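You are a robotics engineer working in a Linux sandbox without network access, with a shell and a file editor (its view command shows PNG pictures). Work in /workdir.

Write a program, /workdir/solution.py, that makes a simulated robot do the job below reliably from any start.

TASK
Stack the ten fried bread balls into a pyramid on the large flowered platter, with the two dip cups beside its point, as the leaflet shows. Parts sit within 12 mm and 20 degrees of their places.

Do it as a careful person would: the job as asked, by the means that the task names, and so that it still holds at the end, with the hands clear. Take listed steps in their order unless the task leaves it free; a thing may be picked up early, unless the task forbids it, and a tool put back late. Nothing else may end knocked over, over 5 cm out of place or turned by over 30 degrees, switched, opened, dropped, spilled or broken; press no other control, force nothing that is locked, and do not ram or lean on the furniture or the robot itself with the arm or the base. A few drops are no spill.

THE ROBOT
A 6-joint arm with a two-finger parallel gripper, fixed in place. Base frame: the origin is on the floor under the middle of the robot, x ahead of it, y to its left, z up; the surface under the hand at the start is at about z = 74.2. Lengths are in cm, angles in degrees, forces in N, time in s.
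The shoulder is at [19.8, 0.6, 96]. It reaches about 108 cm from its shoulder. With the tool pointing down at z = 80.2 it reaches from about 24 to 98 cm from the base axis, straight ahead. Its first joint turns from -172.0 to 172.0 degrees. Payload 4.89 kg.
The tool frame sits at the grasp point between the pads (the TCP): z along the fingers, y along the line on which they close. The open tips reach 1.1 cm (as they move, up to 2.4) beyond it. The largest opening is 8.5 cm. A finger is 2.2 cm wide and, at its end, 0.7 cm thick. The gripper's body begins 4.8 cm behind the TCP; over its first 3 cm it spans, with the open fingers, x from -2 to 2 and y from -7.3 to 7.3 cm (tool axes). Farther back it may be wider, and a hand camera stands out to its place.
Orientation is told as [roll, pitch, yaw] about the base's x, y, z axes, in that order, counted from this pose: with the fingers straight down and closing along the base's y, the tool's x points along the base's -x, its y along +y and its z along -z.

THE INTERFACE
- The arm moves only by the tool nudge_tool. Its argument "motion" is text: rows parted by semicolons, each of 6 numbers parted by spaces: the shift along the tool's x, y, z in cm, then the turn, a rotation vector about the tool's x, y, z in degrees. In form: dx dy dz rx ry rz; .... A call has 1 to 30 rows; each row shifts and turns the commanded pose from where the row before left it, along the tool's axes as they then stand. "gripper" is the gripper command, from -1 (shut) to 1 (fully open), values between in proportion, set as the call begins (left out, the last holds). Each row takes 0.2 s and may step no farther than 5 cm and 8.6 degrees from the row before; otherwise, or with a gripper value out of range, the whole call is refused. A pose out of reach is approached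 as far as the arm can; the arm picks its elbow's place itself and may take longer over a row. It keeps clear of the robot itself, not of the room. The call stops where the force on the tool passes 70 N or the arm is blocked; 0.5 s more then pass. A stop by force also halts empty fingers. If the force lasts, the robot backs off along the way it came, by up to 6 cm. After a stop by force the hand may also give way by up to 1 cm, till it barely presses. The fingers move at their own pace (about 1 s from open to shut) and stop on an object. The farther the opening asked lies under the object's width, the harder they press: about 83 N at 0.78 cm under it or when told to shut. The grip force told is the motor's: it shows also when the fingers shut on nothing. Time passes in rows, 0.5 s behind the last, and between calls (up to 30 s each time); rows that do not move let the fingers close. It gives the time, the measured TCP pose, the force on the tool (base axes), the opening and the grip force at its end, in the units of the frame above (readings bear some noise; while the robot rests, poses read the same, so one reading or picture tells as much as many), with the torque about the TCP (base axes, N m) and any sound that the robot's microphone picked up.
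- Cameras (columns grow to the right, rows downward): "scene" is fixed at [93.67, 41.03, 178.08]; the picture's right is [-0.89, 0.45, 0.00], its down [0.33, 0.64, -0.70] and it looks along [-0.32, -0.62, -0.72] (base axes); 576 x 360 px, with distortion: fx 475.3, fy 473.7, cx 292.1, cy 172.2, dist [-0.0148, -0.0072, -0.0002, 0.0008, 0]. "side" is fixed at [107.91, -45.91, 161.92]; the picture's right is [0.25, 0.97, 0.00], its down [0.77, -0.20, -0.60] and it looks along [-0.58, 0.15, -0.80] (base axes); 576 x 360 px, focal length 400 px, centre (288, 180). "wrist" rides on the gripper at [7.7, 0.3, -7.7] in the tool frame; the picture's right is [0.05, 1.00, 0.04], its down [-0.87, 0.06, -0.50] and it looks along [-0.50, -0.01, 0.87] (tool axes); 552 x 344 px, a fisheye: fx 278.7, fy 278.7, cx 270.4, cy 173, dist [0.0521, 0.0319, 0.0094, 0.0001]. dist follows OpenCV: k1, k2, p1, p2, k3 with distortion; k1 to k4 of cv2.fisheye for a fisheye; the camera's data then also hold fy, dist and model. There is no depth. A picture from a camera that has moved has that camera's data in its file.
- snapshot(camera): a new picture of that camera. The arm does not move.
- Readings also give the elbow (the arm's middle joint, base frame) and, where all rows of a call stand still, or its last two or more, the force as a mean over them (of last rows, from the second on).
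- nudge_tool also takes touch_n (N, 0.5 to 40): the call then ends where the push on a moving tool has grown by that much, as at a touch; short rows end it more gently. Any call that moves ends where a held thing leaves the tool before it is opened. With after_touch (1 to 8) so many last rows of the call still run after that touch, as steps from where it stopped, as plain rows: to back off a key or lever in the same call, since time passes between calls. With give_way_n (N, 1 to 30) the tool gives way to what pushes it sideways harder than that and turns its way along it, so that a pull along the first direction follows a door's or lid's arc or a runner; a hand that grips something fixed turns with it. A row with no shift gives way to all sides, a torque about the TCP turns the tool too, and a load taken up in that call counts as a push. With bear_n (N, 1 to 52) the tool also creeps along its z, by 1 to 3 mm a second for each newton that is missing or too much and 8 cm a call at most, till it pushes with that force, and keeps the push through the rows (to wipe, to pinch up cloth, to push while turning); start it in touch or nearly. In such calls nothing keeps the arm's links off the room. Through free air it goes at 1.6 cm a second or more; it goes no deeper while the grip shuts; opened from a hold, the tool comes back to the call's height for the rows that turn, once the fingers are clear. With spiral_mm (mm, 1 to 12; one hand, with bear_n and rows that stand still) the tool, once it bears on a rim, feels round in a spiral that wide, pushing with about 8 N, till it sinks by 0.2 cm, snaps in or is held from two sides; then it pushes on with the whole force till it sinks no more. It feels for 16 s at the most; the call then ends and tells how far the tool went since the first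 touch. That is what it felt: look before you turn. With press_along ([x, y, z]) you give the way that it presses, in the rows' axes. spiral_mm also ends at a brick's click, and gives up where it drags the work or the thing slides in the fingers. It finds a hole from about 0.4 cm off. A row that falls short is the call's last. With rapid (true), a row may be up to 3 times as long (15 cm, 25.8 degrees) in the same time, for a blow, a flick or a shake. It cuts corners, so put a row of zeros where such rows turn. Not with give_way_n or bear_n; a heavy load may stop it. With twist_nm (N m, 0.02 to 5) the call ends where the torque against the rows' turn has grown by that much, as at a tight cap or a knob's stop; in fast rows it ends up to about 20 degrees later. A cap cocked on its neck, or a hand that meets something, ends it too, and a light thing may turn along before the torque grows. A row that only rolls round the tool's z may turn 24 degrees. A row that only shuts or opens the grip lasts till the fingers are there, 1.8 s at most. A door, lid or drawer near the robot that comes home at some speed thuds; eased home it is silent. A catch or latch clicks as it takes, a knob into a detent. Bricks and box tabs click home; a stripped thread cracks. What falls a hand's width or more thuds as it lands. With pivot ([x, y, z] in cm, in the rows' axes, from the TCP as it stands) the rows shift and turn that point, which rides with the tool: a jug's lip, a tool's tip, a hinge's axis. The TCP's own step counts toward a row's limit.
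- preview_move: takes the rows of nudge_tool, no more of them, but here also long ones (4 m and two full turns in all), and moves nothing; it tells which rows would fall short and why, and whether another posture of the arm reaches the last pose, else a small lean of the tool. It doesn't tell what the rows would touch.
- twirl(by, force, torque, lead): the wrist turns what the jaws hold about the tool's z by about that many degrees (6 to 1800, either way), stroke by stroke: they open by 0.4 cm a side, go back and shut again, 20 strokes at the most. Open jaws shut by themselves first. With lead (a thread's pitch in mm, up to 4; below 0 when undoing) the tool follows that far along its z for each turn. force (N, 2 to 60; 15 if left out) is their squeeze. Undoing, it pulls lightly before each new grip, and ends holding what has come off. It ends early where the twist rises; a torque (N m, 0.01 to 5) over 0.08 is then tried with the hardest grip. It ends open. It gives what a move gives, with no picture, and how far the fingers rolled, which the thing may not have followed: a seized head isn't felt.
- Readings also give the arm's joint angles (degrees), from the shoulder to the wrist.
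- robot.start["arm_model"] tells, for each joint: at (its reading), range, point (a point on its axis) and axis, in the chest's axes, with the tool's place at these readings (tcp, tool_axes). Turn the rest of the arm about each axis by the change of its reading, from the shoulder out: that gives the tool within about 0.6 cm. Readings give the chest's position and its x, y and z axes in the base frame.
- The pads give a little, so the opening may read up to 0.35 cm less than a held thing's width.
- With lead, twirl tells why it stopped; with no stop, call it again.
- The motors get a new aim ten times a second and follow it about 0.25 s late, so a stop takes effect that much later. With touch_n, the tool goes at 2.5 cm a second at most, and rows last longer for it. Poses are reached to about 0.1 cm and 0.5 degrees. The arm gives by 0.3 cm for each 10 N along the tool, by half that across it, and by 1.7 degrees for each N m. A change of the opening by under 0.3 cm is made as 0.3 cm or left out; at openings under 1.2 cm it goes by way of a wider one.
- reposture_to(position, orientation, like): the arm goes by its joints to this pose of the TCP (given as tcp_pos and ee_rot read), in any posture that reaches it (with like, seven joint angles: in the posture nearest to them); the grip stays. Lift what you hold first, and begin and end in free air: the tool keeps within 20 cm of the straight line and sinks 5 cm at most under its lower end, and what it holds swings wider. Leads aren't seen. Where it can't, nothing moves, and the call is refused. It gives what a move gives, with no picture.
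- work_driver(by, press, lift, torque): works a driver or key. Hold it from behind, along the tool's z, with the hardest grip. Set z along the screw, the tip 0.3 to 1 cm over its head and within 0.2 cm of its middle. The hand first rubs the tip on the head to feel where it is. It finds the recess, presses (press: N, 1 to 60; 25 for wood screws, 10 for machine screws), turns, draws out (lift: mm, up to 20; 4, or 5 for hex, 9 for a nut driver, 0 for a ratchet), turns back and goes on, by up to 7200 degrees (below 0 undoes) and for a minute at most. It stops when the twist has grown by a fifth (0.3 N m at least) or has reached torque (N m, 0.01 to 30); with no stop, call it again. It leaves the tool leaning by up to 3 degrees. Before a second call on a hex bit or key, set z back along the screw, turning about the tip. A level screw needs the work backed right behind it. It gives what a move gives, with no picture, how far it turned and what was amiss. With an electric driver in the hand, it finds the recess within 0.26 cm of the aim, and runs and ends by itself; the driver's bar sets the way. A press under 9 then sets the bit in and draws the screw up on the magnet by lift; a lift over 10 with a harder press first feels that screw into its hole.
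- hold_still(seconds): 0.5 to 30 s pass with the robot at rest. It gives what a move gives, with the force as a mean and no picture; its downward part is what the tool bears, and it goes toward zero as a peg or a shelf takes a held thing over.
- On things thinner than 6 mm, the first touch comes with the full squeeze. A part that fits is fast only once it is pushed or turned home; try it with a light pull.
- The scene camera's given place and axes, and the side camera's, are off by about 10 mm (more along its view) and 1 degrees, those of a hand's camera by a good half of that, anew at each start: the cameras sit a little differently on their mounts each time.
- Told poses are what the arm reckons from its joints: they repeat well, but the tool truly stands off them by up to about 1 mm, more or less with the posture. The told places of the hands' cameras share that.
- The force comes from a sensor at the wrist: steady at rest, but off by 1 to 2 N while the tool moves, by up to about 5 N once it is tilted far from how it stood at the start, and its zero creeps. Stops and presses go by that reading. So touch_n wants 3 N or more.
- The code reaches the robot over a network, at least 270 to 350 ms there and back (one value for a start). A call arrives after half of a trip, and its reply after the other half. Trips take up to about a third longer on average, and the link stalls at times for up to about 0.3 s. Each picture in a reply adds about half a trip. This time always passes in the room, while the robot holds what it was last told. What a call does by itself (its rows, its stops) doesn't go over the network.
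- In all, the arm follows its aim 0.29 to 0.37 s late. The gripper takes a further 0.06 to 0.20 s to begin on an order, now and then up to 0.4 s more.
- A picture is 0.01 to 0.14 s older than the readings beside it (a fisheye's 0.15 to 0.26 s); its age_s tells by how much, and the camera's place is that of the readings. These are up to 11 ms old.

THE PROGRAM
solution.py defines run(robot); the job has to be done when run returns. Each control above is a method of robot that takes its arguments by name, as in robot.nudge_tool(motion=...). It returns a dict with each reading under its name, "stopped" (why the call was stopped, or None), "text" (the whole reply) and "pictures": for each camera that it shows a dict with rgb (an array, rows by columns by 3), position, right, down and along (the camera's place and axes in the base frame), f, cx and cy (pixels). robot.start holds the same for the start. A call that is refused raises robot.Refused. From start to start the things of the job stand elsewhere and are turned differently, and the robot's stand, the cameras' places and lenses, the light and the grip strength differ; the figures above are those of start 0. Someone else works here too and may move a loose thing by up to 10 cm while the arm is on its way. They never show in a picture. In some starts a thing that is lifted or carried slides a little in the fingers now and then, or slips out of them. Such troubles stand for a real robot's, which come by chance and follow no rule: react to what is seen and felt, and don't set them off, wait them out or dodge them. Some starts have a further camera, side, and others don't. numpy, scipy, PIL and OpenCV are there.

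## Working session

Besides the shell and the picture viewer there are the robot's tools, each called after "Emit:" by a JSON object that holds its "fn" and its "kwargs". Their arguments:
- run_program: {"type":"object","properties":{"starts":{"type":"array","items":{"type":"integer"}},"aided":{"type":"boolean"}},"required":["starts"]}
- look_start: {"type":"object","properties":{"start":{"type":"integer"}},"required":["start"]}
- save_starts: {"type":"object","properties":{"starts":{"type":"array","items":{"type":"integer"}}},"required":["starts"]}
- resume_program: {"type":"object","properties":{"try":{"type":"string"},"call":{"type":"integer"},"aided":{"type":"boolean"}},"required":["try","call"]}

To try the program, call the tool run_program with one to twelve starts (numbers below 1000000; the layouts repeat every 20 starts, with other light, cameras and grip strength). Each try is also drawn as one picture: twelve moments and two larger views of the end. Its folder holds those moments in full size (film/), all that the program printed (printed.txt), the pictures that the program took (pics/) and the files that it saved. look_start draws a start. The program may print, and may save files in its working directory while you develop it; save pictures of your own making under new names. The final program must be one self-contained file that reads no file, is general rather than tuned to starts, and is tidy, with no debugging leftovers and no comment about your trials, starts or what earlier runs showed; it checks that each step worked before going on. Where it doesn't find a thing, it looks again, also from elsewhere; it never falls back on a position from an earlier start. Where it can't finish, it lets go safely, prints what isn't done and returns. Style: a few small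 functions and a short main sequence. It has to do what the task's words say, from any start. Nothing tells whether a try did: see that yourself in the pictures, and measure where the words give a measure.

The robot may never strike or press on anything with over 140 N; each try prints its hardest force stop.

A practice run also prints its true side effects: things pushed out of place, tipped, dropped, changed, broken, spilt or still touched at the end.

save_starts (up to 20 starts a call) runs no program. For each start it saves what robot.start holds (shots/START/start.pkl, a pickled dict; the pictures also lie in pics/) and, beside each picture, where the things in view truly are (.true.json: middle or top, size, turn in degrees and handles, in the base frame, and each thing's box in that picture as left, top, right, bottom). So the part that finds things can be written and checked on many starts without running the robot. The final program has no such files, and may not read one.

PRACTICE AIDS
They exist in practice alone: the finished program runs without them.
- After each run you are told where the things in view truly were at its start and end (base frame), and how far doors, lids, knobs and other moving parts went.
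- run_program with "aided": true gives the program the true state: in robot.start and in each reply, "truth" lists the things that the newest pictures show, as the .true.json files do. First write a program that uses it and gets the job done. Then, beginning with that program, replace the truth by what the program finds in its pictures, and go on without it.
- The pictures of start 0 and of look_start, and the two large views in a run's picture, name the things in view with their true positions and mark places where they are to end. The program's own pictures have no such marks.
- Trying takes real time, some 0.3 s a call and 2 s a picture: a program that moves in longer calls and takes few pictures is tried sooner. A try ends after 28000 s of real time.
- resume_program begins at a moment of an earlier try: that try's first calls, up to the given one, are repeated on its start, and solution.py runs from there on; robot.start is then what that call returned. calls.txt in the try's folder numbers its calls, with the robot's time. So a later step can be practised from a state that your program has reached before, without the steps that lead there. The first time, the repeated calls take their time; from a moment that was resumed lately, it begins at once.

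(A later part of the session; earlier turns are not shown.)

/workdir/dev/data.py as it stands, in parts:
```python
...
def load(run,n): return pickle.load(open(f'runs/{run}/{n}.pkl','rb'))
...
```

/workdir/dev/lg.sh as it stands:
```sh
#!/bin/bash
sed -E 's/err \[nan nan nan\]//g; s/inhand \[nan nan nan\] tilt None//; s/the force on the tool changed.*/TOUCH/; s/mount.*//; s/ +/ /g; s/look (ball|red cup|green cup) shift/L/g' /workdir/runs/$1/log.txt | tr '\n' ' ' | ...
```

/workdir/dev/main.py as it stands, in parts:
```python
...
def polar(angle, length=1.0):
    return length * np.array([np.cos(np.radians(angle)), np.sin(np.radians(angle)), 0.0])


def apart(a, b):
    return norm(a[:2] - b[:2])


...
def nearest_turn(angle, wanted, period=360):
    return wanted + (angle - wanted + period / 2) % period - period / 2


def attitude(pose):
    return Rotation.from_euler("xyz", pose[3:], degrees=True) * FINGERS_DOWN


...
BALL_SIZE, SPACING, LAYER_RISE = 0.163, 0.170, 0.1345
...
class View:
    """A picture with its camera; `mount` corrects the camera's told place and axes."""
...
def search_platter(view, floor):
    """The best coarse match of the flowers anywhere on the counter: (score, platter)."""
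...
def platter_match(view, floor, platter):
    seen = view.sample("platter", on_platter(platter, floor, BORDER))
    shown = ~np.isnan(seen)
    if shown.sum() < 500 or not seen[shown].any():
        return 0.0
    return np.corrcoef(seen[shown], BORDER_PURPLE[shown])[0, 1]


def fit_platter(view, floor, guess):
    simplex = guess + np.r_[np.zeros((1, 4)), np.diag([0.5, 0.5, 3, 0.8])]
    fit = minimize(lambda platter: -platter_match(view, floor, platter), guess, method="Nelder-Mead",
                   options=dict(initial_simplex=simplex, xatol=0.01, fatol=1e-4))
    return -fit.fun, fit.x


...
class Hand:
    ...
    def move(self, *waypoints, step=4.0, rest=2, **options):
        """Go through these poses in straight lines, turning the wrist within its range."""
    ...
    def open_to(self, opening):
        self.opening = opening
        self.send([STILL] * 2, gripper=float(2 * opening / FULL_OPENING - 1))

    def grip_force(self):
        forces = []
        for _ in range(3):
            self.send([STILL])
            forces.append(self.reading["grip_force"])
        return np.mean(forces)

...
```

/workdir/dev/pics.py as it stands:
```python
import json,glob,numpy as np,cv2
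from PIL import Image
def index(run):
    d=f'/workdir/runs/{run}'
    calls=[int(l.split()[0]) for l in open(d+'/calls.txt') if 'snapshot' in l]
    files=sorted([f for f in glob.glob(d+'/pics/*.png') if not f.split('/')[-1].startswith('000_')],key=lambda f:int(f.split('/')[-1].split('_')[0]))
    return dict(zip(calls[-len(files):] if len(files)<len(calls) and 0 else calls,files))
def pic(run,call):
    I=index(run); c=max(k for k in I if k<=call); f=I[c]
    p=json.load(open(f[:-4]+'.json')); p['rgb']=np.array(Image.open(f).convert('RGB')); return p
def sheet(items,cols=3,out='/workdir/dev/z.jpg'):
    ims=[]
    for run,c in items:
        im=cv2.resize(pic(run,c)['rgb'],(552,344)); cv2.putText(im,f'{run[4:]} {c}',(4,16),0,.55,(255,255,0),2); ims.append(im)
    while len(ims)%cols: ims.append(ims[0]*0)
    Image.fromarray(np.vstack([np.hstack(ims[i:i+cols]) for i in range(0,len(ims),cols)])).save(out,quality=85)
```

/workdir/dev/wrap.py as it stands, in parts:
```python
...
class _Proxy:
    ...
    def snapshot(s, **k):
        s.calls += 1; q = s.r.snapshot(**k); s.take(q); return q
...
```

Emit:
{"fn": "resume_program", "kwargs": {"try": "010_start46", "call": 390}}

```text
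start 46: the program ran to its end; ended at 1188 s after 288 calls; force stops 0; side effects: fried ball is still touched; picture: runs/023_start46/film.png
truly, at the start (base frame, cm): fried bread ball middle [33.8, -58.0, 77.0], turned 98.0 degrees; fried bread ball middle [91.0, -14.2, 77.0], turned -56.0 degrees; fried bread ball middle [43.0, -56.7, 77.0], turned 47.0 degrees; fried bread ball middle [97.0, -11.0, 77.0], turned 26.0 degrees; fried bread ball middle [47.7, -50.5, 77.0], turned -111.0 degrees; fried bread ball middle [93.2, -2.5, 77.0], turned 159.0 degrees; fried bread ball middle [40.3, -44.2, 77.0], turned 81.0 degrees; fried bread ball middle [87.2, -3.6, 77.0], turned 43.0 degrees; fried bread ball middle [34.1, -47.3, 77.0], turned 33.0 degrees; fried bread ball middle [82.4, -8.6, 77.0], turned 150.0 degrees; tomato sauce cup middle [70.1, -4.0, 75.9], turned -11.0 degrees; mint chutney cup middle [48.4, -23.2, 75.9], turned 172.0 degrees; large flowered platter middle [67.4, -32.7, 75.3], turned -140.0 degrees
truly, at the end (base frame, cm): fried bread ball middle [74.5, -33.7, 77.1], turned 85.0 degrees; fried bread ball middle [97.0, -11.0, 77.0], turned 26.0 degrees; fried bread ball middle [93.2, -2.6, 77.0], turned 152.0 degrees; fried bread ball middle [69.8, -31.9, 77.1], turned -1.0 degrees; fried bread ball middle [68.0, -37.2, 81.0], turned -99.0 degrees; fried bread ball middle [65.3, -30.2, 77.1], turned 102.0 degrees; tomato sauce cup middle [70.1, -4.0, 75.9], turned -11.0 degrees; mint chutney cup middle [48.4, -23.2, 75.9], turned 172.0 degrees; steel draining plate middle [89.8, -8.3, 75.0], turned 41.0 degrees; rice dumpling middle [113.7, 19.8, 76.5], turned 156.0 degrees; lifting knob middle [100.1, 27.4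, 76.0], turned 1.0 degrees; rice dumpling middle [119.4, 16.9, 76.5], turned -80.0 degrees; rice dumpling middle [125.0, 14.0, 76.5], turned 44.0 degrees; rice dumpling middle [116.6, 25.4, 76.5], turned 125.0 degrees; rice dumpling middle [122.2, 22.5, 76.5], turned -111.0 degrees; large flowered platter middle [67.4, -32.7, 75.3], turned -140.0 degrees
1still 4.56 25! -12 -1 3 3 3! -16 10! -16 3 3 6
1still 4.45 -1 3 3 3! 3! 3 3 6 -8 3 3 3
tiny 4.56 3 3 3 3 3 3 3 3 3 3 3 3
tiny 4.45 -16 6 6 6 -1 3 3 3 6 6 -1 3
tiny4 4.56 -1 3 -1 3 3 3 3 3 3 3 3 3
tiny4 4.45 6 6 -1 3 3 3 6 6 -1 3 3 3
2still 4.56 3 3 3 3 3 3 -1 3 -1 -1 -1 -1
2still 4.45 6 6 6 -1 3 3 6 6 -1 3 3 3
```

```bash
cd /workdir; python3 - <<'P'
import re,glob,json
import numpy as np
for f in sorted(glob.glob('runs/009*/log.txt')+glob.glob('runs/010*/log.txt')):
    t=open(f).read()
    G=[(eval(a),float(s)) for a,s in re.findall(r'grip (\[.*?\]) max [\d.]+ sq ([\d.-]+)',t)]
    s=int(re.search(r'start(\d+)',f).group(1))%20
    T=json.load(open(glob.glob(f'/workdir/shots/{s}/pics/*scene*.true.json')[0])); T=T['things'] if isinstance(T,dict) else T
    D=[x['size'][0] for x in T if 'bread' in x['name']][0]; C=[x['size'][0] for x in T if 'cup' in x['name']]
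    print(f[5:16],D,C[:1],' '.join('%.2f:%.1f'%(g[-1][0],(g[-1][1]+g[-2][1])/2) for g,s in G[:15]))
P
```

```text
009_start41 4.1 [4.1] 
009_start50 4.1 [4.1] 
009_start51 4.5 [4.5] 
009_start59 4.7 [4.7] 
010_start42 4.4 [4.4] 4.29:1.6 4.32:1.6 4.29:6.6 4.13:6.7 4.40:1.6 4.19:2.9 4.32:3.1 4.32:2.2 4.24:3.2 4.16:3.8 4.29:2.8 3.71:0.1 4.40:32.5 4.35:32.3
010_start43 4.7 [4.8] 4.64:2.5 4.64:1.7 4.60:1.3 4.60:3.6 4.48:2.3 4.48:2.8 4.64:1.7 4.44:4.5 4.60:2.0 4.60:3.2 4.68:19.6 4.64:20.1
010_start44 4.6 [4.6] 4.37:1.8 4.27:2.5 4.27:2.2 4.27:2.1 4.25:4.0 4.32:1.9 4.25:2.1 4.27:2.4 4.27:1.7 4.20:3.0 4.27:3.6
010_start46 4.7 [4.7] 4.40:1.5 4.37:1.6 4.33:1.9 4.29:2.2 4.33:1.6 4.29:2.0 4.25:2.3 4.25:2.8 4.25:2.3 4.00:1.8 4.00:4.9 4.11:3.5 4.62:17.8 4.66:20.1
010_start48 4.5 [4.5] 4.32:1.9 4.25:2.4 4.28:2.0 4.28:1.3 4.25:2.0 4.21:2.5 4.21:2.8 4.18:2.4 4.25:2.7 4.28:1.6 4.21:3.0 4.21:3.0 4.21:2.5 4.43:21.5 4.43:22.0
010_start49 4.3 [4.3] 3.96:1.4 3.81:5.3 4.08:0.9 4.00:2.2 4.00:2.1 3.93:3.5 3.60:0.1 4.00:2.8 3.96:1.8 4.00:2.4 4.00:2.7 4.00:2.8 4.05:2.8 4.00:2.0 4.05:2.4
010_start53 4.7 [4.8] 4.48:1.3 4.48:2.0 4.44:2.4 4.44:2.6 4.44:2.5 4.48:1.6 4.44:1.9 4.40:2.2 4.33:1.7 4.33:2.8 4.68:17.1 4.68:17.8
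010_start54 4.4 [4.4] 4.32:1.9 4.16:2.5 4.32:2.1 4.19:2.5 4.24:10.3 4.08:4.7 4.19:1.4 4.08:4.0 4.16:1.9 4.24:2.5 4.19:2.4 4.32:18.8 4.32:18.7
```

```bash
cd /workdir; cat > dev/x2.py <<'P'

def run(robot):
    h=Hand.__new__(Hand); h.robot=robot; h.reading=robot.start
    home=h.pose; rng=np.random.default_rng(1); side=np.r_[attitude(home).apply([0,1,0]),0,0,0]
    W=lambda:h.reading['grip_width']
    def go(w):
        h.open_to(w); q=h.reading
        return '%.2f(%.1f)%s'%(q['grip_width'],q['grip_force'],'!' if q['stopped'] else ''), bool(q['stopped']) or abs(q['grip_width']-w-.02)>.09 or q['grip_force']>4
    def fresh():
        h.open_to(5.6); h.move(home+side*rng.uniform(-.15,.15),rest=1)
    def dented():
        h.open_to(4.9); h.open_to(W()-.3); h.open_to(W()-.3); return W(),round(h.grip_force(),1)
    F=[]
    for k in range(100):
        fresh(); a=go(4.8); b=go(W()-.3); F.append(h.reading['grip_force'])
        if a[1] or b[1]: print('new',k,a[0],b[0],end='; ')
    print('\n',np.percentile(F,[0,10,50,90,100]),dented())
    for k in range(60):
        fresh(); s=[go(w) for w in (4.87,4.56,4.24)]
        if any(x[1] for x in s): print('old',k,*[x[0] for x in s],end='; ')
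        if h.reading['grip_force']<1 and W()<4.3 and h.grip_force()<1: print('BROKEN',k); break
P
cat dev/main.py dev/x2.py > solution.py
```

```text
(no output)
```

Emit:
{"fn": "resume_program", "kwargs": {"try": "010_start46", "call": 390}}

```text
start 46: the program ran to its end; ended at 1828 s after 706 calls; force stops 0; side effects: fried ball is still touched; picture: runs/024_start46/film.png
truly, at the start (base frame, cm): fried bread ball middle [33.8, -58.0, 77.0], turned 98.0 degrees; fried bread ball middle [91.0, -14.2, 77.0], turned -56.0 degrees; fried bread ball middle [43.0, -56.7, 77.0], turned 47.0 degrees; fried bread ball middle [97.0, -11.0, 77.0], turned 26.0 degrees; fried bread ball middle [47.7, -50.5, 77.0], turned -111.0 degrees; fried bread ball middle [93.2, -2.5, 77.0], turned 159.0 degrees; fried bread ball middle [40.3, -44.2, 77.0], turned 81.0 degrees; fried bread ball middle [87.2, -3.6, 77.0], turned 43.0 degrees; fried bread ball middle [34.1, -47.3, 77.0], turned 33.0 degrees; fried bread ball middle [82.4, -8.6, 77.0], turned 150.0 degrees; tomato sauce cup middle [70.1, -4.0, 75.9], turned -11.0 degrees; mint chutney cup middle [48.4, -23.2, 75.9], turned 172.0 degrees; large flowered platter middle [67.4, -32.7, 75.3], turned -140.0 degrees
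truly, at the end (base frame, cm): fried bread ball middle [74.5, -33.7, 77.1], turned 85.0 degrees; fried bread ball middle [97.1, -11.0, 77.0], turned 26.0 degrees; fried bread ball middle [93.1, -2.4, 77.0], turned 152.0 degrees; fried bread ball middle [69.8, -31.9, 77.1], turned -1.0 degrees; fried bread ball middle [68.0, -37.2, 81.0], turned -99.0 degrees; fried bread ball middle [65.3, -30.2, 77.1], turned 102.0 degrees; tomato sauce cup middle [70.1, -4.0, 75.9], turned -11.0 degrees; mint chutney cup middle [48.4, -23.2, 75.9], turned 172.0 degrees; steel draining plate middle [90.0, -8.4, 75.0], turned 40.0 degrees; rice dumpling middle [113.7, 19.8, 76.5], turned 156.0 degrees; lifting knob middle [100.1, 27.4, 76.0], turned 1.0 degrees; rice dumpling middle [119.4, 16.9, 76.5], turned -80.0 degrees; rice dumpling middle [125.0, 14.0, 76.5], turned 44.0 degrees; rice dumpling middle [116.6, 25.4, 76.5], turned 125.0 degrees; rice dumpling middle [122.2, 22.5, 76.5], turned -111.0 degrees; large flowered platter middle [67.4, -32.7, 75.3], turned -140.0 degrees

 [0.  0.5 0.9 1.3 1.8] (4.33, np.float64(1.6))
```

```bash
cd /workdir; cat > dev/x2.py <<'P'

def run(robot):
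    h=Hand.__new__(Hand); h.robot=robot; h.reading=robot.start
    home=h.pose; rng=np.random.default_rng(1); side=np.r_[attitude(home).apply([0,1,0]),0,0,0]
    W=lambda:h.reading['grip_width']
    def go(w):
        h.open_to(w); q=h.reading
        return '%.2f(%.1f)%s'%(q['grip_width'],q['grip_force'],'!' if q['stopped'] else ''), bool(q['stopped']) or abs(q['grip_width']-w-.02)>.09 or q['grip_force']>4
    def ball():
        T=robot.snapshot(camera='wrist')['truth']; T=T['things'] if isinstance(T,dict) else T
        return min((t for t in T if 'bread' in t['name']),key=lambda t:apart(np.array(t['centre']),home))
    for k,rel in enumerate(np.arange(-50,52,2.5)):
        h.open_to(5.6); b=ball()
        h.move(np.r_[b['centre'][:2],home[2],0,0,nearest_turn(b['yaw']+rel,home[5],180)],rest=1)
        a=go(4.8); c=go(W()-.3)
        print('%.1f'%rel,a[0] if a[1] else '',c[0],'t%d'%(ball()['yaw']-b['yaw']),end='; ')
P
cat dev/main.py dev/x2.py > solution.py
```

```text
(no output)
```

Emit:
{"fn": "resume_program", "kwargs": {"try": "010_start46", "call": 390, "aided": true}}

```text
start 46: the program ran to its end; ended at 1043 s after 246 calls; force stops 0; side effects: fried ball is still touched; picture: runs/025_start46/film.png
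truly, at the start (base frame, cm): fried bread ball middle [33.8, -58.0, 77.0], turned 98.0 degrees; fried bread ball middle [91.0, -14.2, 77.0], turned -56.0 degrees; fried bread ball middle [43.0, -56.7, 77.0], turned 47.0 degrees; fried bread ball middle [97.0, -11.0, 77.0], turned 26.0 degrees; fried bread ball middle [47.7, -50.5, 77.0], turned -111.0 degrees; fried bread ball middle [93.2, -2.5, 77.0], turned 159.0 degrees; fried bread ball middle [40.3, -44.2, 77.0], turned 81.0 degrees; fried bread ball middle [87.2, -3.6, 77.0], turned 43.0 degrees; fried bread ball middle [34.1, -47.3, 77.0], turned 33.0 degrees; fried bread ball middle [82.4, -8.6, 77.0], turned 150.0 degrees; tomato sauce cup middle [70.1, -4.0, 75.9], turned -11.0 degrees; mint chutney cup middle [48.4, -23.2, 75.9], turned 172.0 degrees; large flowered platter middle [67.4, -32.7, 75.3], turned -140.0 degrees
truly, at the end (base frame, cm): fried bread ball middle [74.5, -33.7, 77.1], turned 85.0 degrees; fried bread ball middle [97.0, -11.0, 77.0], turned 26.0 degrees; fried bread ball middle [93.3, -1.4, 77.0], turned 161.0 degrees; fried bread ball middle [69.8, -31.9, 77.1], turned -1.0 degrees; fried bread ball middle [68.0, -37.2, 81.0], turned -99.0 degrees; fried bread ball middle [65.3, -30.2, 77.1], turned 102.0 degrees; tomato sauce cup middle [70.1, -4.0, 75.9], turned -11.0 degrees; mint chutney cup middle [48.4, -23.2, 75.9], turned 172.0 degrees; steel draining plate middle [89.8, -8.3, 75.0], turned 41.0 degrees; rice dumpling middle [113.7, 19.8, 76.5], turned 156.0 degrees; lifting knob middle [100.1, 27.4, 76.0], turned 1.0 degrees; rice dumpling middle [119.4, 16.9, 76.5], turned -80.0 degrees; rice dumpling middle [125.0, 14.0, 76.5], turned 44.0 degrees; rice dumpling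 middle [122.2, 22.5, 76.5], turned -111.0 degrees; rice dumpling middle [127.9, 19.6, 76.5], turned 13.0 degrees; steel dumpling tray middle [123.7, 25.3, 74.9], turned -117.0 degrees
-50.0  4.51(0.7) t0; -47.5  4.55(1.1) t0; -45.0  4.59(1.3) t0; -42.5  4.55(2.4) t0; -40.0  4.55(1.1) t0; -37.5  4.51(1.7) t0; -35.0  4.51(1.8) t0; -32.5  4.55(0.7) t-1; -30.0  4.55(0.5) t0; -27.5  4.51(1.2) t1; -25.0  4.51(0.9) t1; -22.5  4.55(0.7) t0; -20.0  4.55(0.7) t0; -17.5  4.59(0.9) t0; -15.0  4.51(0.9) t0; -12.5  4.55(1.1) t0; -10.0  4.59(0.5) t0; -7.5  4.51(1.1) t0; -5.0  4.51(0.6) t0; -2.5  4.55(1.1) t-1; 0.0  4.55(0.1) t0; 2.5  4.48(1.2) t0; 5.0  4.51(0.4) t1; 7.5  4.55(0.7) t0; 10.0  4.55(0.8) t1; 12.5  4.55(0.7) t0; 15.0  4.55(1.2) t0; 17.5  4.59(0.7) t0; 20.0  4.51(0.7) t-1; 22.5  4.55(0.6) t0; 25.0  4.55(1.4) t0; 27.5  4.51(0.6) t-1; 30.0  4.51(1.1) t0; 32.5  4.55(0.4) t1; 35.0  4.55(0.6) t0; 37.5  4.51(0.9) t1; 40.0  4.55(1.1) t0; 42.5  4.55(1.4) t0; 45.0  4.59(1.2) t0; 47.5  4.55(2.1) t0; 50.0  4.55(0.9) t0;
```

```bash
cd /workdir
bash dev/lg.sh 010_start48 '1,40p' | cut -c1-420 | sed -E 's/down [^x]*xy/down/; s/pose \[[^]]*\]//' | tail -12; grep -n -B3 -A3 snapshot runs/010_start48/calls.txt | awk -F'[-: ]' '{print $2, $5}' | grep snap | awk '{printf "%s ",$1}' | tail -c 300
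```

```text
I 405 t 764 filled 8 strays [] seen [0.05]  L [-0.06 -0.07] L [-0.09 0.08]   grip [(4.21, 3.1), (4.21, 2.8)] max 3.1 sq 0.34  r 81.4  slid False   down [ 0.08 -0.04] gf 2.0 
I 440 t 831 filled 9 strays [] seen [0.09]  L [ 0.13 -0. ] L [-0.07 0.05]   grip [(4.21, 3.0), (4.21, 2.9)] max 3.1 sq 0.32  r 91.6  down [-0.04 0.02] gf 2.9 
I 474 t 895 filled 9 strays [] seen [0.11]  L [-0.03 0.02] L [-0.03 0.05]   grip [(4.21, 2.5), (4.21, 2.5)] max 2.8 sq 0.32  r 86.6  slid False   down [ 0.02 -0.01] gf 2.0 
I 507 t 956 filled 10 strays [] seen [0.11]  L [0.08 0.09] L [-0.01 -0.01]   grip [(4.43, 21.3), (4.43, 21.7)] max 21.7 sq 0.32  r 61.8 Looking again: the platter has moved  down [ 0.06 -0.02] gf 21.6 SURVEY call 562 {'ball': 0, 'red cup': 1, 'green cup': 1} level 75.90  
I 566 t 1068 filled 10 strays [] seen [0.12]  L [0.08 0.1 ] L [ 0.03 -0.02]   grip [(4.43, 22.1), (4.43, 21.8)] max 22.1 sq 0.32  r 61.9 Looking again: the platter has moved  down [ 0.03 -0.02] gf 21.9 SURVEY call 622 {'ball': 0, 'red cup': 1, 'green cup': 1} level 75.90  
I 626 t 1184 filled 10 strays [] seen [0.13]  L [0.05 0.08] L [0.03 0. ]   grip [(4.43, 21.6), (4.43, 22.0)] max 22.0 sq 0.32  r 62.0 Looking again: the platter has moved  down [0.01 0. ] gf 21.7 SURVEY call 682 {'ball': 0, 'red cup': 1, 'green cup': 1} level 75.90  
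I 686 t 1302 filled 10 strays [] seen [0.12]  L [0.09 0.07] L [-0.02 0.03]   grip [(4.43, 21.2), (4.43, 21.3)] max 21.3 sq 0.32  r 62.0 Looking again: the platter has moved  down [-0.04 0. ] gf 19.2 SURVEY call 742 {'ball': 0, 'red cup': 1, 'green cup': 1} level 75.90  
I 746 t 1418 filled 10 strays [] seen [0.13]  L [0.07 0.12] L [ 0.02 -0.01]   grip [(4.39, 15.4), (4.39, 16.0)] max 16.3 sq 0.32  r 61.9 Looking again: the platter has moved  down [-0.02 -0.03] gf 15.9 SURVEY call 802 {'ball': 0, 'red cup': 1, 'green cup': 1} level 75.90  
I 806 t 1533 filled 10 strays [] seen [0.18]  L [0.09 0.07] L [ 0.02 -0.01]   grip [(4.36, 15.9), (4.36, 16.1)] max 16.1 sq 0.32  r 61.8 Looking again: the platter has moved  down [ 0.02 -0.02] gf 16.0 SURVEY call 862 {'ball': 0, 'red cup': 1, 'green cup': 1} level 75.90  
I 866 t 1652 filled 10 strays [] seen [0.16]  L [0.08 0.07] L [-0. 0.03]   grip [(4.03, 0.0), (4.03, 0.0), (3.85, 0.1), (3.85, 0.1)] max 0.1 sq 0.32  r 62.0 Looking again: the fingers missed the red cup SURVEY call 907 {'ball': 0, 'red cup': 1, 'green cup': 1} level 75.90  
I 911 t 1728 filled 10 strays [] seen [0.15]  L [0.12 0.11] L [-0.04 -0.01]   grip [(4.36, 16.5), (4.36, 16.3)] max 16.5 sq 0.32  r 57.0 Looking again: the platter has moved  down [-0.04 0. ] gf 16.0 SURVEY call 967 {'ball': 0, 'red cup': 1, 'green cup': 1} level 75.90  
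I 971 t 1844 filled 10 strays [] seen [0.14]  L [0.12 0.09] L [-0.03 0. ]   grip [(4.36, 16.3), (4.36, 15.9)] max 16.3 sq 0.32  r 56.8 Looking again: the platter has moved  down [ 0.03 -0.04] gf 15.5 Not done. Not in place: red cup, green cup END calls 1008 cpu 46 
730 732 734 736 738 740 742 744 746 748 750 760 762 784 786 788 790 792 794 796 798 800 802 804 806 808 810 820 822 844 846 848 850 852 854 856 858 860 862 864 866 868 870 889 891 893 895 897 899 901 903 905 907 909 911 913 915 925 927 949 951 953 955 957 959 961 963 965 967 969 971 973 975 985 987 
```

```bash
cd /workdir/dev; python3 - <<'P'
from pics import *
I=index('010_start48'); print([k for k in I if 500<k<530],[k for k in I if 860<k<895])
sheet([('010_start48',c) for c in (505,523,870)]+[('010_start42',c) for c in (520,560,600)])
P
bash lg.sh 010_start42 '9,40p' | cut -c1-420 | sed -E 's/down [^x]*xy/down/; s/pose \[[^]]*\]//' | tail -12;  bash lg.sh 010_start43 '11,40p' | cut -c1-420 | sed -E 's/pose \[[^]]*\]//' | tail -12
```

```text
[505, 507, 509, 511, 521, 523] [862, 864, 866, 868, 870, 889, 891, 893]
I 305 t 583 filled 6 strays [] seen [0.09]  L [ 0.06 -0.14] L [-0.07 0.09]   grip [(4.4, 1.5), (4.4, 1.0), (4.32, 2.4), (4.32, 2.1)] max 2.4 sq 0.18  r 66.1  slid False   down [0.07 0.01] gf 2.3 
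I 345 t 654 filled 7 strays [] seen [0.15]  L [ 0.16 -0.05] L [-0.07 0.09]   grip [(4.24, 3.3), (4.24, 3.1)] max 3.7 sq 0.15  r 71.8  slid False   down [0. 0.08] gf 3.2 
I 379 t 717 filled 8 strays [] seen [0.18]  L [0.2 0.04] L [-0.06 0.05]   grip [(4.32, 0.2), (4.35, 0.8), (4.16, 3.8), (4.16, 3.9)] max 3.9 sq 0.18  r 73.1  slid False   down [ 0.01 -0.01] gf 3.0 
I 419 t 790 filled 9 strays [] seen [0.13]  L [ 0.15 -0.02] L [-0.07 0.09]   grip [(4.29, 2.8), (4.29, 2.9)] max 3.0 sq 0.17  r 77.5  slid False   down [-0.01 -0.05] gf 1.9 
I 453 t 852 filled 10 strays [] seen [0.03]  L [0.07 0.05] L [ 0.03 -0.01]   grip [(3.92, 0.1), (3.92, 0.2), (3.71, 0.1), (3.71, 0.1)] max 0.2 sq 0.17  r 52.8 Looking again: the fingers missed the red cup SURVEY call 494 {'ball': 0, 'red cup': 1, 'green cup': 1} level 77.13  
I 498 t 928 filled 10 strays [] seen [0.15]  L [0.11 0.03] L [0.02 0.02]   grip [(4.4, 32.4), (4.4, 32.6)] max 32.6 sq 0.17  r 57.3  down [ 0.03 -0.05] gf 32.5 
I 534 t 999 filled 11 strays [] seen [0.1]  L [ 0. -0.03] L [-0. 0.04]   grip [(4.35, 32.5), (4.35, 32.1)] max 32.5 sq 0.17  r 37.8  down [ 0. -0.01] gf 32.8 
I 570 t 1066 filled 12 strays [] seen [0.06] The pyramid and both cups are in place. END calls 571 cpu 33 
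I 352 t 664 filled 9 strays [] seen [0.08]  L [ 0.15 -0.01] L [-0.06 0.11]   grip [(4.72, 4.9), (4.6, 1.6)] max 4.9 sq 0.25  r 79.8  slid False   down 0.33:-0.6 0.34:-0.6 0.23:-0.4 0.13:-0.3 xy [0.01 0.05] gf 1.5 
I 386 t 726 filled 10 strays [] seen [0.14]  L [0.05 0. ] Looking again: the red cup is not where it was SURVEY call 409 {'ball': 0, 'red cup': 1, 'green cup': 1} level 75.77  
I 413 t 778 filled 10 strays [] seen [0.21]  L [0.04 0. ] L [ 0.03 -0.02]   grip [(4.68, 19.7), (4.68, 19.5)] max 20.2 sq 0.25  r 37.8  down 0.12:-0.1 0.00:-0.1 -0.01:2.8 -0.01:3.0 xy [ 0.04 -0.03] gf 19.6 
I 450 t 846 filled 11 strays [] seen [0.11]  L [0.06 0.04] L [ 0.04 -0.04]   grip [(4.64, 20.1), (4.64, 20.2)] max 20.2 sq 0.25  r 52.7  down -0.49:0.4 -0.49:0.3 -0.49:3.3 -0.49:3.2 xy [ 0.03 -0.04] gf 19.4 
I 493 t 929 filled 12 strays [] seen [0.09] The pyramid and both cups are in place. END calls 494 cpu 16 
```

View /workdir/dev/z.jpg

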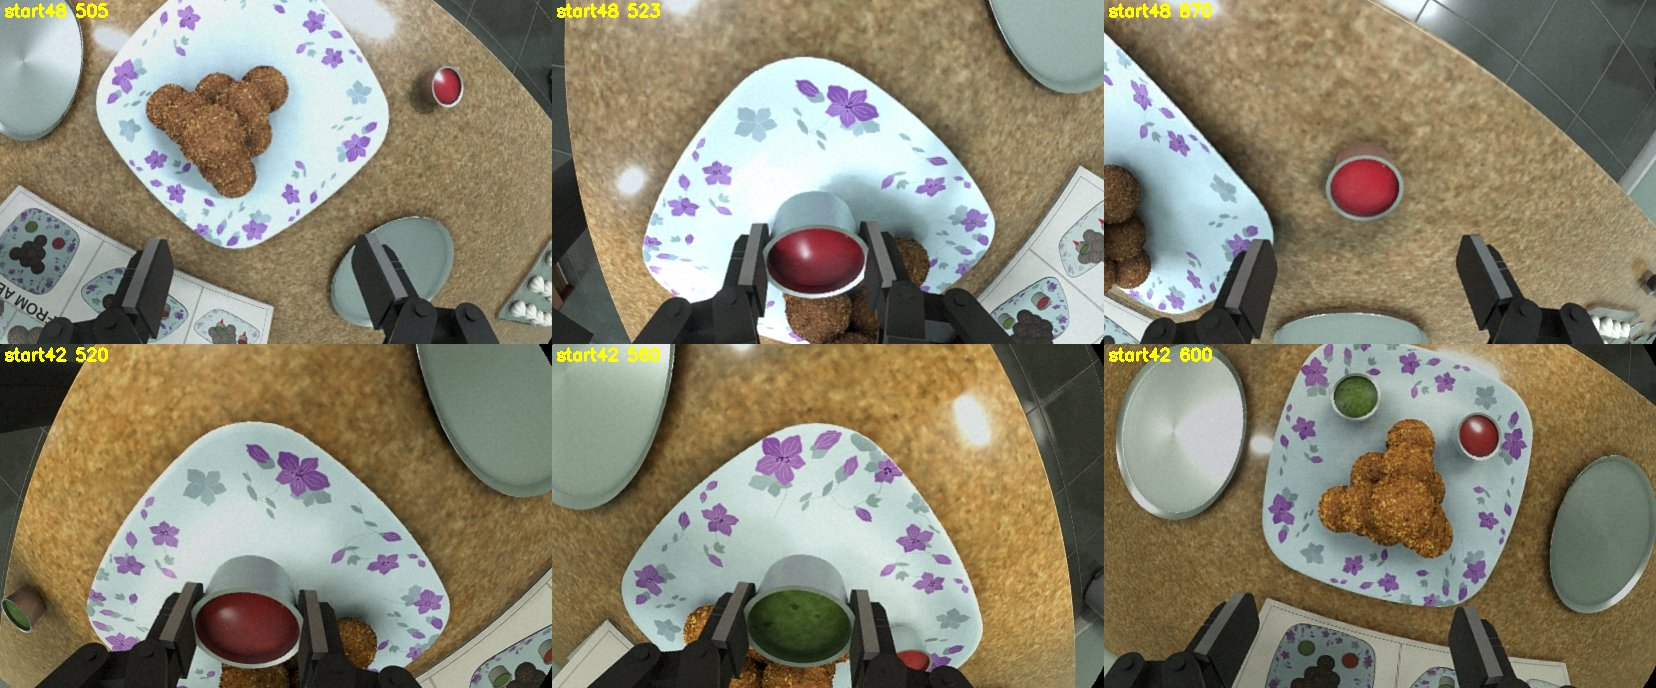

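```bash
cd /workdir/dev; cat > t5.py <<'P'
import re,sys
from pics import *
from main import *
np.set_printoptions(precision=2,suppress=True,linewidth=200)
def setup(run):
    t=open(f'/workdir/runs/{run}/log.txt').read()
    level=float(re.search(r'level ([\d.]+)',t).group(1)); mount=np.array(re.search(r'mount \[(.*?)\]',t).group(1).split(),float)
    ins=[int(c) for c in re.findall(r'INSPECT call (\d+)',t)]
    v=View(pic(run,ins[0]-2),mount); m,p=fit_platter(v,level-2.2,search_platter(v,level-2.2)[1]); floor=level-BALL_SIZE*p[3]/2
    m,p=fit_platter(v,floor,p)
    return level,floor,mount,ins,m,p
if __name__=='__main__':
  for run in ['010_start%d'%s for s in (42,43,44,46,48,49,53,54)]+['009_start%d'%s for s in (41,50,51,59)]:
    level,floor,mount,ins,m,p=setup(run); I=sorted(index(run)); out=[]
    for a,b in zip(ins,ins[1:]):
        cs=[c for c in I if a<c<b-2]
        if len(cs)<4: continue
        v=View(pic(run,cs[3]),mount)
        if v.origin[2]>level+26: continue
        m0=platter_match(v,floor,p)
        ring=max(platter_match(v,floor,p+np.r_[polar(x,1.0),0]) for x in range(0,360,45))
        out.append('%.2f/%.2f'%(m0,ring))
    print(run,'%.2f'%m,' '.join(out[:14]))
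P
python3 t5.py
```

```text
010_start42 0.94 0.79/0.48 0.80/0.48 0.81/0.42 0.81/0.45 0.81/0.36 0.78/0.39 0.85/0.49 0.82/0.36 0.80/0.40 0.82/0.44 0.81/0.46 0.77/0.43 0.75/0.45
010_start43 0.93 0.78/0.48 0.79/0.43 0.77/0.46 0.77/0.38 0.76/0.42 0.85/0.52 0.80/0.39 0.80/0.43 0.81/0.47 0.79/0.46 0.82/0.47 0.82/0.50
010_start44 0.94 0.79/0.46 0.82/0.48 0.82/0.44 0.80/0.38 0.76/0.39 0.86/0.50 0.82/0.41 0.81/0.42 0.81/0.46 0.81/0.48
010_start46 0.94 0.77/0.44 0.80/0.47 0.82/0.47 0.80/0.37 0.76/0.40 0.84/0.51 0.82/0.42 0.83/0.40 0.80/0.44 0.81/0.47 0.82/0.52 0.69/0.38 0.70/0.42
010_start48 0.94 0.77/0.45 0.73/0.37 0.81/0.42 0.87/0.49 0.84/0.52 0.76/0.38 0.87/0.46 0.85/0.50 0.81/0.40 0.82/0.44 0.80/0.46 0.63/0.31 0.63/0.31 0.63/0.31
010_start49 0.94 0.82/0.47 0.80/0.43 0.83/0.43 0.83/0.34 0.79/0.39 0.87/0.48 0.82/0.35 0.82/0.38 0.83/0.42 0.84/0.42 0.83/0.35 0.83/0.42 0.84/0.43
010_start53 0.94 0.81/0.53 0.85/0.53 0.83/0.50 0.80/0.42 0.80/0.43 0.87/0.52 0.81/0.44 0.81/0.44 0.82/0.48 0.81/0.49 0.68/0.38 0.76/0.43
010_start54 0.94 0.77/0.43 0.87/0.43 0.84/0.43 0.80/0.36 0.76/0.37 0.83/0.40 0.82/0.41 0.79/0.39 0.82/0.42 0.79/0.44 0.69/0.31 0.75/0.37
009_start41 0.94 0.77/0.34 0.82/0.39 0.82/0.38 0.78/0.33 0.76/0.37 0.87/0.43 0.80/0.33 0.78/0.31 0.81/0.41 0.78/0.39 0.72/0.33 0.72/0.38
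009_start50 0.93 0.73/0.35 0.81/0.38 0.81/0.39 0.77/0.30 0.70/0.35 0.83/0.38 0.80/0.32 0.71/0.32 0.79/0.42
009_start51 0.94 0.75/0.39 0.80/0.38 0.83/0.45 0.85/0.43 0.76/0.36 0.88/0.48 0.87/0.45 0.78/0.37 0.80/0.44 0.79/0.49 0.72/0.36 0.88/0.52 0.71/0.34
009_start59 0.93 0.75/0.50 0.83/0.43 0.84/0.49 0.78/0.38 0.76/0.41 0.86/0.54 0.79/0.40 0.80/0.45 0.78/0.54 0.79/0.49 0.83/0.50 0.77/0.51
```

```bash
cd /workdir/dev; bash lg.sh 010_start44 '11,16p' | cut -c1-520; bash lg.sh 010_start49 '11,24p' | cut -c1-520;  python3 - <<'P'
from pics import *
import re
L=[]
for r in ('010_start44','010_start49'):
    ins=[int(c) for c in re.findall(r'INSPECT call (\d+)',open(f'/workdir/runs/{r}/log.txt').read())]
    L+=[(r,ins[10]),(r,ins[-1]),(r,ins[-4])]
sheet(L)
P
```

```text
I 355 t 691 filled 9 strays [] seen [0.15]  L [0.21 0.13] L [-0.11 0. ]   grip [(4.2, 2.9), (4.2, 3.2)] max 3.6 sq 0.37 pose [ 79.1 14.5 77.77 0. -0.1 -12.5 ] r 74.5  slid False   down 0.50:-0.2 0.37:0.0 0.29:0.1 0.17:0.3 xy [ 0.05 -0.01] gf 2.7 
I 389 t 756 filled 8 strays [[68.3, -9.6, 76.7], [57.3, -22.9, 76.6]] seen [0.17] Looking again: stopped in row 6: TOUCH SURVEY call 414 {'ball': 0, 'red cup': 1, 'green cup': 1} level 76.38  
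I 418 t 815 filled 8 strays [[68.4, -9.5, 76.4], [57.4, -23.1, 76.5]] seen [0.29] Looking again: stopped in row 6: TOUCH SURVEY call 443 {'ball': 0, 'red cup': 1, 'green cup': 1} level 76.38  
I 447 t 870 filled 8 strays [[68.3, -9.6, 76.5], [57.3, -22.9, 76.5]] seen [0.15] Looking again: stopped in row 6: TOUCH SURVEY call 472 {'ball': 0, 'red cup': 1, 'green cup': 1} level 76.38  
I 476 t 927 filled 8 strays [[68.4, -9.7, 76.5], [57.3, -23.0, 76.3]] seen [0.25] Looking again: stopped in row 6: TOUCH SURVEY call 501 {'ball': 0, 'red cup': 1, 'green cup': 1} level 76.38  
I 505 t 986 filled 8 strays [[68.4, -9.6, 76.5], [57.3, -23.0, 76.5]] seen [0.18]   grip [(4.27, 3.5), (4.27, 3.7)] max 3.7 sq 0.33 pose [ 68.33 -9.63 77.84 -0.2 0. -25.2 ] r 63.1  down 0.16:0.2 0.05:0.3 0.00:2.5 0.00:2.4 xy [-0.01 0.03] gf 3.8 
I 385 t 702 filled 8 strays [] seen [0.12]  L [0.12 0.03] L [-0.03 0.06]   grip [(4.0, 2.2), (4.0, 2.5)] max 2.5 sq 0.30 pose [ 90.36 -13.59 78.51 -0.2 -0.1 -35.6 ] r 85.4  slid False   down 0.45:-0.6 0.31:-0.7 0.23:-1.0 0.14:-0.7 xy [0. 0.03] gf 1.7 
I 419 t 766 filled 9 strays [] seen [0.12]  L [0.16 0.01] L [0.02 0.09]   grip [(4.0, 2.8), (4.0, 2.6)] max 2.8 sq 0.30 pose [ 93.18 -20.92 78.54 0.3 -1.1 -35.9 ] r 89.7  down 0.18:-0.3 0.07:0.1 0.06:2.4 0.05:2.5 xy [ 0.02 -0.02] gf 3.1 
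I 454 t 833 filled 9 strays [] seen [0.12]  L [ 0.02 -0.03] L [-0.01 0.09]   grip [(4.0, 2.5), (4.0, 3.0)] max 3.0 sq 0.30 pose [ 90.43 -13.59 78.55 -0.2 -0.5 -36.1 ] r 85.5  slid False   down 0.48:0.3 0.38:0.1 0.26:-0.0 0.13:0.1 xy [ 0.03 -0.03] gf 1.6 
I 488 t 895 filled 7 strays [[57.8, -36.5, 80.0], [55.5, -29.3, 77.3], [57.0, -33.4, 77.1]] seen [0.31]   grip [(4.05, 2.6), (4.05, 2.9)] max 2.9 sq 0.30 pose [ 57.83 -36.58 81.4 -0.2 -0.3 -65.5 ] r 63.4  down 0.47:-0.1 0.36:-0.1 0.35:2.6 0.35:2.9 xy [ 0.02 -0.03] gf 2.2 
I 517 t 953 filled 7 strays [[55.4, -29.2, 77.3], [57.1, -33.3, 77.2]] seen [0.29]   grip [(4.0, 1.7), (4.0, 2.3)] max 2.3 sq 0.31 pose [ 55.38 -29.24 78.64 0.1 -0.2 -65.7 ] r 57.4  down 0.20:0.6 0.10:0.9 0.07:3.1 0.06:3.0 xy [-0.05 0.06] gf 1.6 
I 548 t 1014 filled 7 strays [[57.0, -33.3, 77.1]] seen [0.39]   grip [(4.05, 2.5), (4.05, 2.3)] max 2.5 sq 0.34 pose [ 56.99 -33.35 78.47 0. 0.4 -47.5 ] r 60.9  slid False   down 0.26:-0.2 0.10:-0.3 0.02:1.7 0.02:2.0 xy [ 0.03 -0. ] gf 2.1 
I 581 t 1074 filled 7 strays [[57.6, -42.4, 80.3]] seen [0.47]   grip [(3.96, 2.0), (3.96, 2.9)] max 3.2 sq 0.33 pose [ 57.59 -42.4 81.7 -0.4 -0.2 -113.8 ] r 66.8  slid False   down 0.51:0.4 0.37:0.4 0.27:0.1 0.16:0.1 xy [-0.02 0.04] gf 2.2 
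I 612 t 1133 filled 6 strays [[57.4, -42.4, 80.2], [56.0, -45.0, 77.2]] seen [0.32]   grip [(4.05, 2.1), (4.0, 2.3)] max 2.3 sq 0.36 pose [ 57.44 -42.38 81.46 -0.3 -0.4 -113.4 ] r 66.6  down 0.17:-0.4 0.07:0.4 0.05:2.6 0.05:2.7 xy [-0.05 0.01] gf 2.5 
I 643 t 1197 filled 6 strays [[69.6, -32.3, 83.3], [55.7, -45.2, 77.2]] seen [0.37]   grip [(4.05, 0.0), (4.05, 0.1), (3.93, 0.1), (3.93, 0.0), (3.84, 0.0), (3.84, 0.1), (3.72, 0.1), (3.72, 0.0), (3.52, 0.0), (3.52, 0.0)] max 0.2 sq 0.36 pose [ 69.56 -32.34 84.59 0.3 0.1 -36.1 ] r 71.3 Looking again: the fingers missed the ball SURVEY call 699 {'ball': 3, 'red cup': 1, 'green cup': 1} level 77.17  
I 703 t 1290 filled 6 strays [[55.8, -45.2, 77.2]] seen [0.28]   grip [(3.93, 3.2), (3.93, 2.6)] max 3.2 sq 0.35 pose [ 55.8 -45.14 78.61 0.3 0.4 -108.2 ] r 67.2  slid False   down 0.22:0.4 0.13:0.3 0.12:2.9 0.12:3.2 xy [0.03 0.02] gf 3.5 
I 736 t 1354 filled 7 strays [] seen [0.32]  L [0.04 0. ] L [-0.01 0.01]   grip [(3.96, 3.0), (3.96, 3.3)] max 3.4 sq 0.33 pose [ 38.17 -54.08 78.57 0. 0.3 -35.8 ] r 62.9  slid False   down 0.52:0.6 0.41:0.7 0.31:0.6 0.18:0.6 xy [ 0.02 -0.05] gf 2.6 
I 769 t 1418 filled 8 strays [[69.4, -32.4, 83.5]] seen [0.43]   grip [(4.05, 0.0), (4.05, 0.1), (3.93, 0.1), (3.93, 0.2), (3.84, 0.1), (3.84, 0.0), (3.72, 0.0), (3.72, 0.0), (3.64, 0.0), (3.64, 0.0)] max 0.2 sq 0.33 pose [ 69.43 -32.29 84.85 0. 0.2 -35.8 ] r 71.2 Looking again: the fingers missed the ball SURVEY call 825 {'ball': 2, 'red cup': 1, 'green cup': 1} level 77.17  
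I 829 t 1514 filled 8 strays [] seen [0.26]  L [ 0.08 -0.08] L [-0.12 0.06]   grip [(4.0, 2.5), (4.05, 2.5)] max 2.9 sq 0.33 pose [ 41.61 -59.29 78.52 -0.4 -0.2 -35.5 ] r 69.2  slid False   down 0.35:0.3 0.24:-0.0 0.24:-0.1 0.15:0.3 xy [ 0.01 -0.03] gf 2.3 
I 863 t 1576 filled 9 strays [] seen [0.05]  L [0.16 0.05] L [-0.05 0.07]   grip [(4.0, 2.3), (4.0, 2.9)] max 2.9 sq 0.33 pose [ 77.28 -17.44 78.53 -0.4 0. -35.8 ] r 73.4  slid False   down 0.37:0.9 0.37:1.0 0.24:0.1 0.14:0.3 xy [ 0.03 -0.01] gf 2.1 
```

View /workdir/dev/z.jpg

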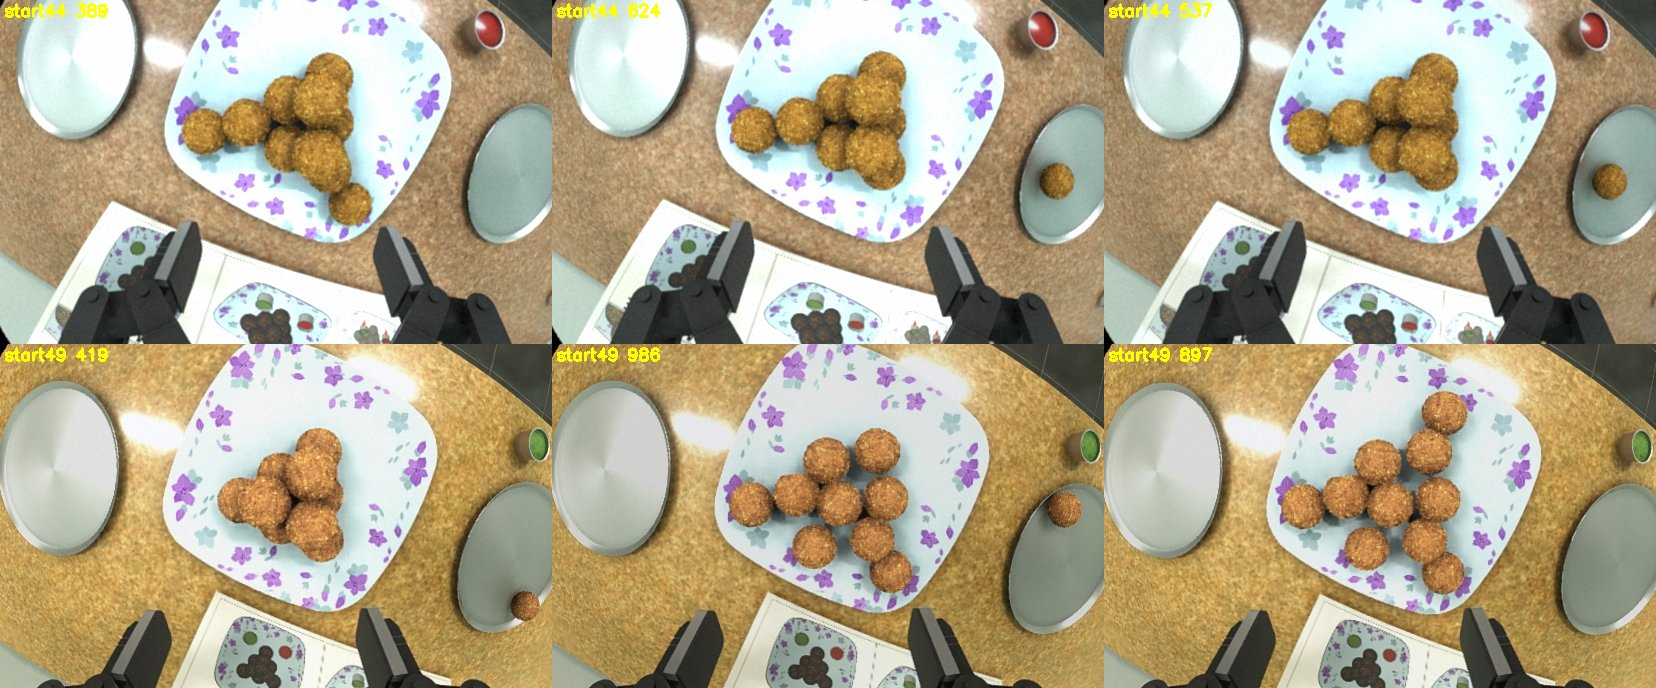

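```bash
cd /workdir; for r in 012 013 014; do echo == $r; tail -22 runs/${r}_start44/printed.txt | cut -c1-200; done; awk '$1>=355 && $1<=386' runs/010_start44/calls.txt | awk '{printf "%s:%s ",$1,substr($4,1,1)}'
```

```text
== 012
([4.6, 4.6, 4.5], [74.2, 78.7]) ([4.6, 4.6, 4.5], [77.6, 82.6]) ([28.2, 28.2, 1.9], [73.7, 75.6])
sink 85.33 -0.0 [(2, [0.1, 0.0, 0.0, 0.0]), (3, [0.0, 0.0, -0.1, 0.0]), (6, [0.0, 0.0, 0.0, -1.0])]
sink 85.33 -0.2 [(2, [0.1, 0.0, 0.0, 0.0]), (3, [0.0, 0.0, -0.1, 0.0]), (6, [0.0, 0.0, 0.0, -1.0])]
sink 85.33 -0.2 [(1, [0.0, 0.0, 0.0, 1.0]), (2, [0.1, 0.0, 0.0, 0.0]), (3, [0.0, 0.0, -0.1, 0.0]), (6, [0.0, 0.0, 0.0, -1.0])]
open 4.49 [(1, [-0.1, 0.0, 0.0, 1.0]), (2, [0.2, 0.0, 0.0, 0.0]), (3, [-0.1, 0.1, -0.2, 2.0]), (6, [0.1, 0.1, -0.1, -2.0]), (8, [-0.1, 0.0, 0.0, 0.0])]
open [(1, [-0.1, 0.0, 0.0, 1.0]), (2, [0.2, 0.0, 0.0, 0.0]), (3, [-0.1, 0.1, -0.2, 3.0]), (6, [0.1, 0.1, -0.1, -2.0]), (8, [-0.1, 0.0, 0.0, 0.0])]
wait [(1, [-0.1, 0.0, 0.0, 1.0]), (2, [0.2, 0.0, 0.0, 0.0]), (3, [-0.1, 0.1, -0.2, 3.0]), (6, [0.1, 0.1, -0.1, -2.0]), (8, [-0.1, 0.0, 0.0, 0.0])]
== 013
([4.6, 4.6, 4.5], [74.2, 78.7]) ([4.6, 4.6, 4.5], [77.6, 82.6]) ([28.2, 28.2, 1.9], [73.7, 75.6])
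sink 85.33 0.0 [(2, [0.1, 0.0, 0.0, 0.0]), (3, [0.0, 0.0, -0.1, 0.0]), (6, [0.0, 0.0, 0.0, -1.0])]
sink 85.23 0.4 [(1, [-0.1, 0.0, 0.0, 1.0]), (2, [0.2, 0.0, 0.0, 0.0]), (3, [0.0, 0.0, -0.2, 0.0]), (4, [0.0, -0.1, 0.0, 0.0]), (6, [0.1, 0.1, -0.1, -1.0]), (8, [-0.1, 0.1, 0.0, 0.0])]
sink 85.16 0.8 [(1, [-0.1, -0.1, 0.0, 1.0]), (2, [0.3, 0.1, 0.0, 0.0]), (3, [0.0, 0.0, -0.3, 0.0]), (4, [0.0, -0.2, 0.0, 0.0]), (5, [-0.1, 0.0, -0.1, 0.0]), (6, [0.1, 0.1, -0.1, -1.0]), (8, [-0.1, 0.1
sink 85.06 0.7 [(1, [-0.1, -0.1, 0.0, 2.0]), (2, [0.4, 0.1, 0.0, 0.0]), (3, [0.0, 0.0, -0.4, 0.0]), (4, [0.0, -0.3, 0.0, 0.0]), (5, [-0.1, 0.0, -0.1, 0.0]), (6, [0.2, 0.1, -0.1, -1.0]), (8, [-0.2, 0.2
sink 84.98 0.8 [(1, [-0.1, -0.2, -0.1, 2.0]), (2, [0.5, 0.2, 0.0, 0.0]), (3, [0.0, 0.0, -0.5, 0.0]), (4, [-0.1, -0.4, 0.0, 0.0]), (5, [-0.2, 0.1, -0.1, 0.0]), (6, [0.3, 0.1, -0.2, -1.0]), (8, [-0.3, 0
open [(1, [-0.1, -0.2, -0.1, 2.0]), (2, [0.5, 0.2, 0.0, 0.0]), (3, [-0.1, 0.1, -0.4, 2.0]), (4, [-0.1, -0.4, 0.0, 0.0]), (5, [-0.2, 0.1, -0.1, 0.0]), (6, [0.3, 0.2, -0.2, -2.0]), (8, [-0.3, 0.3, 0.0, 
wait [(1, [-0.1, -0.2, -0.1, 2.0]), (2, [0.5, 0.2, 0.0, 0.0]), (3, [-0.1, 0.1, -0.4, 2.0]), (4, [-0.1, -0.4, 0.0, 0.0]), (5, [-0.2, 0.1, -0.1, 0.0]), (6, [0.3, 0.2, -0.2, -2.0]), (8, [-0.3, 0.3, 0.0, 
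== 014
grip_width: 4.2
grip_force: 3.2
joint angles: [-28.2, 18.2, 0.0, 112.7, 130.5, 90.0, 13.1]
elbow: [17.98, -5.61, 136.39]
chest position: [-0.0, -0.01, 95.99]
chest axes: [[1.0, 0.0, 0.0], [0.0, 1.0, 0.0], [0.0, 0.0, 1.0]]
86.51 -0.85 [-0.85, -0.85]
86.40 -0.6 [-0.58, -0.6]
86.26 -0.67 [-0.64, -0.68]
86.26 -0.69 [-0.67, -0.7]
86.16 -0.68 [-0.67, -0.66]
86.08 -0.44 [-0.43, -0.42]
85.93 -0.34 [-0.35, -0.39]
85.82 -0.5 [-0.51, -0.5]
85.69 -0.64 [-0.67, -0.67]
85.58 -0.58 [-0.56, -0.54]
85.58 -0.53 [-0.53, -0.52]
85.47 -0.44 [-0.44, -0.49]
85.36 -0.38 [-0.49, -0.54]
85.26 0.06 [-0.1, -0.21]
85.14 0.65 [0.48, 0.29]
85.06 0.55 [0.31, 0.1]
355:s 356:n 357:s 358:n 359:s 360:n 361:n 362:n 363:n 364:n 365:n 366:n 367:n 368:n 369:s 370:n 371:s 372:n 373:n 374:n 375:n 376:n 377:n 378:n 379:n 380:n 381:n 382:n 383:n 384:n 385:n 386:n 
```

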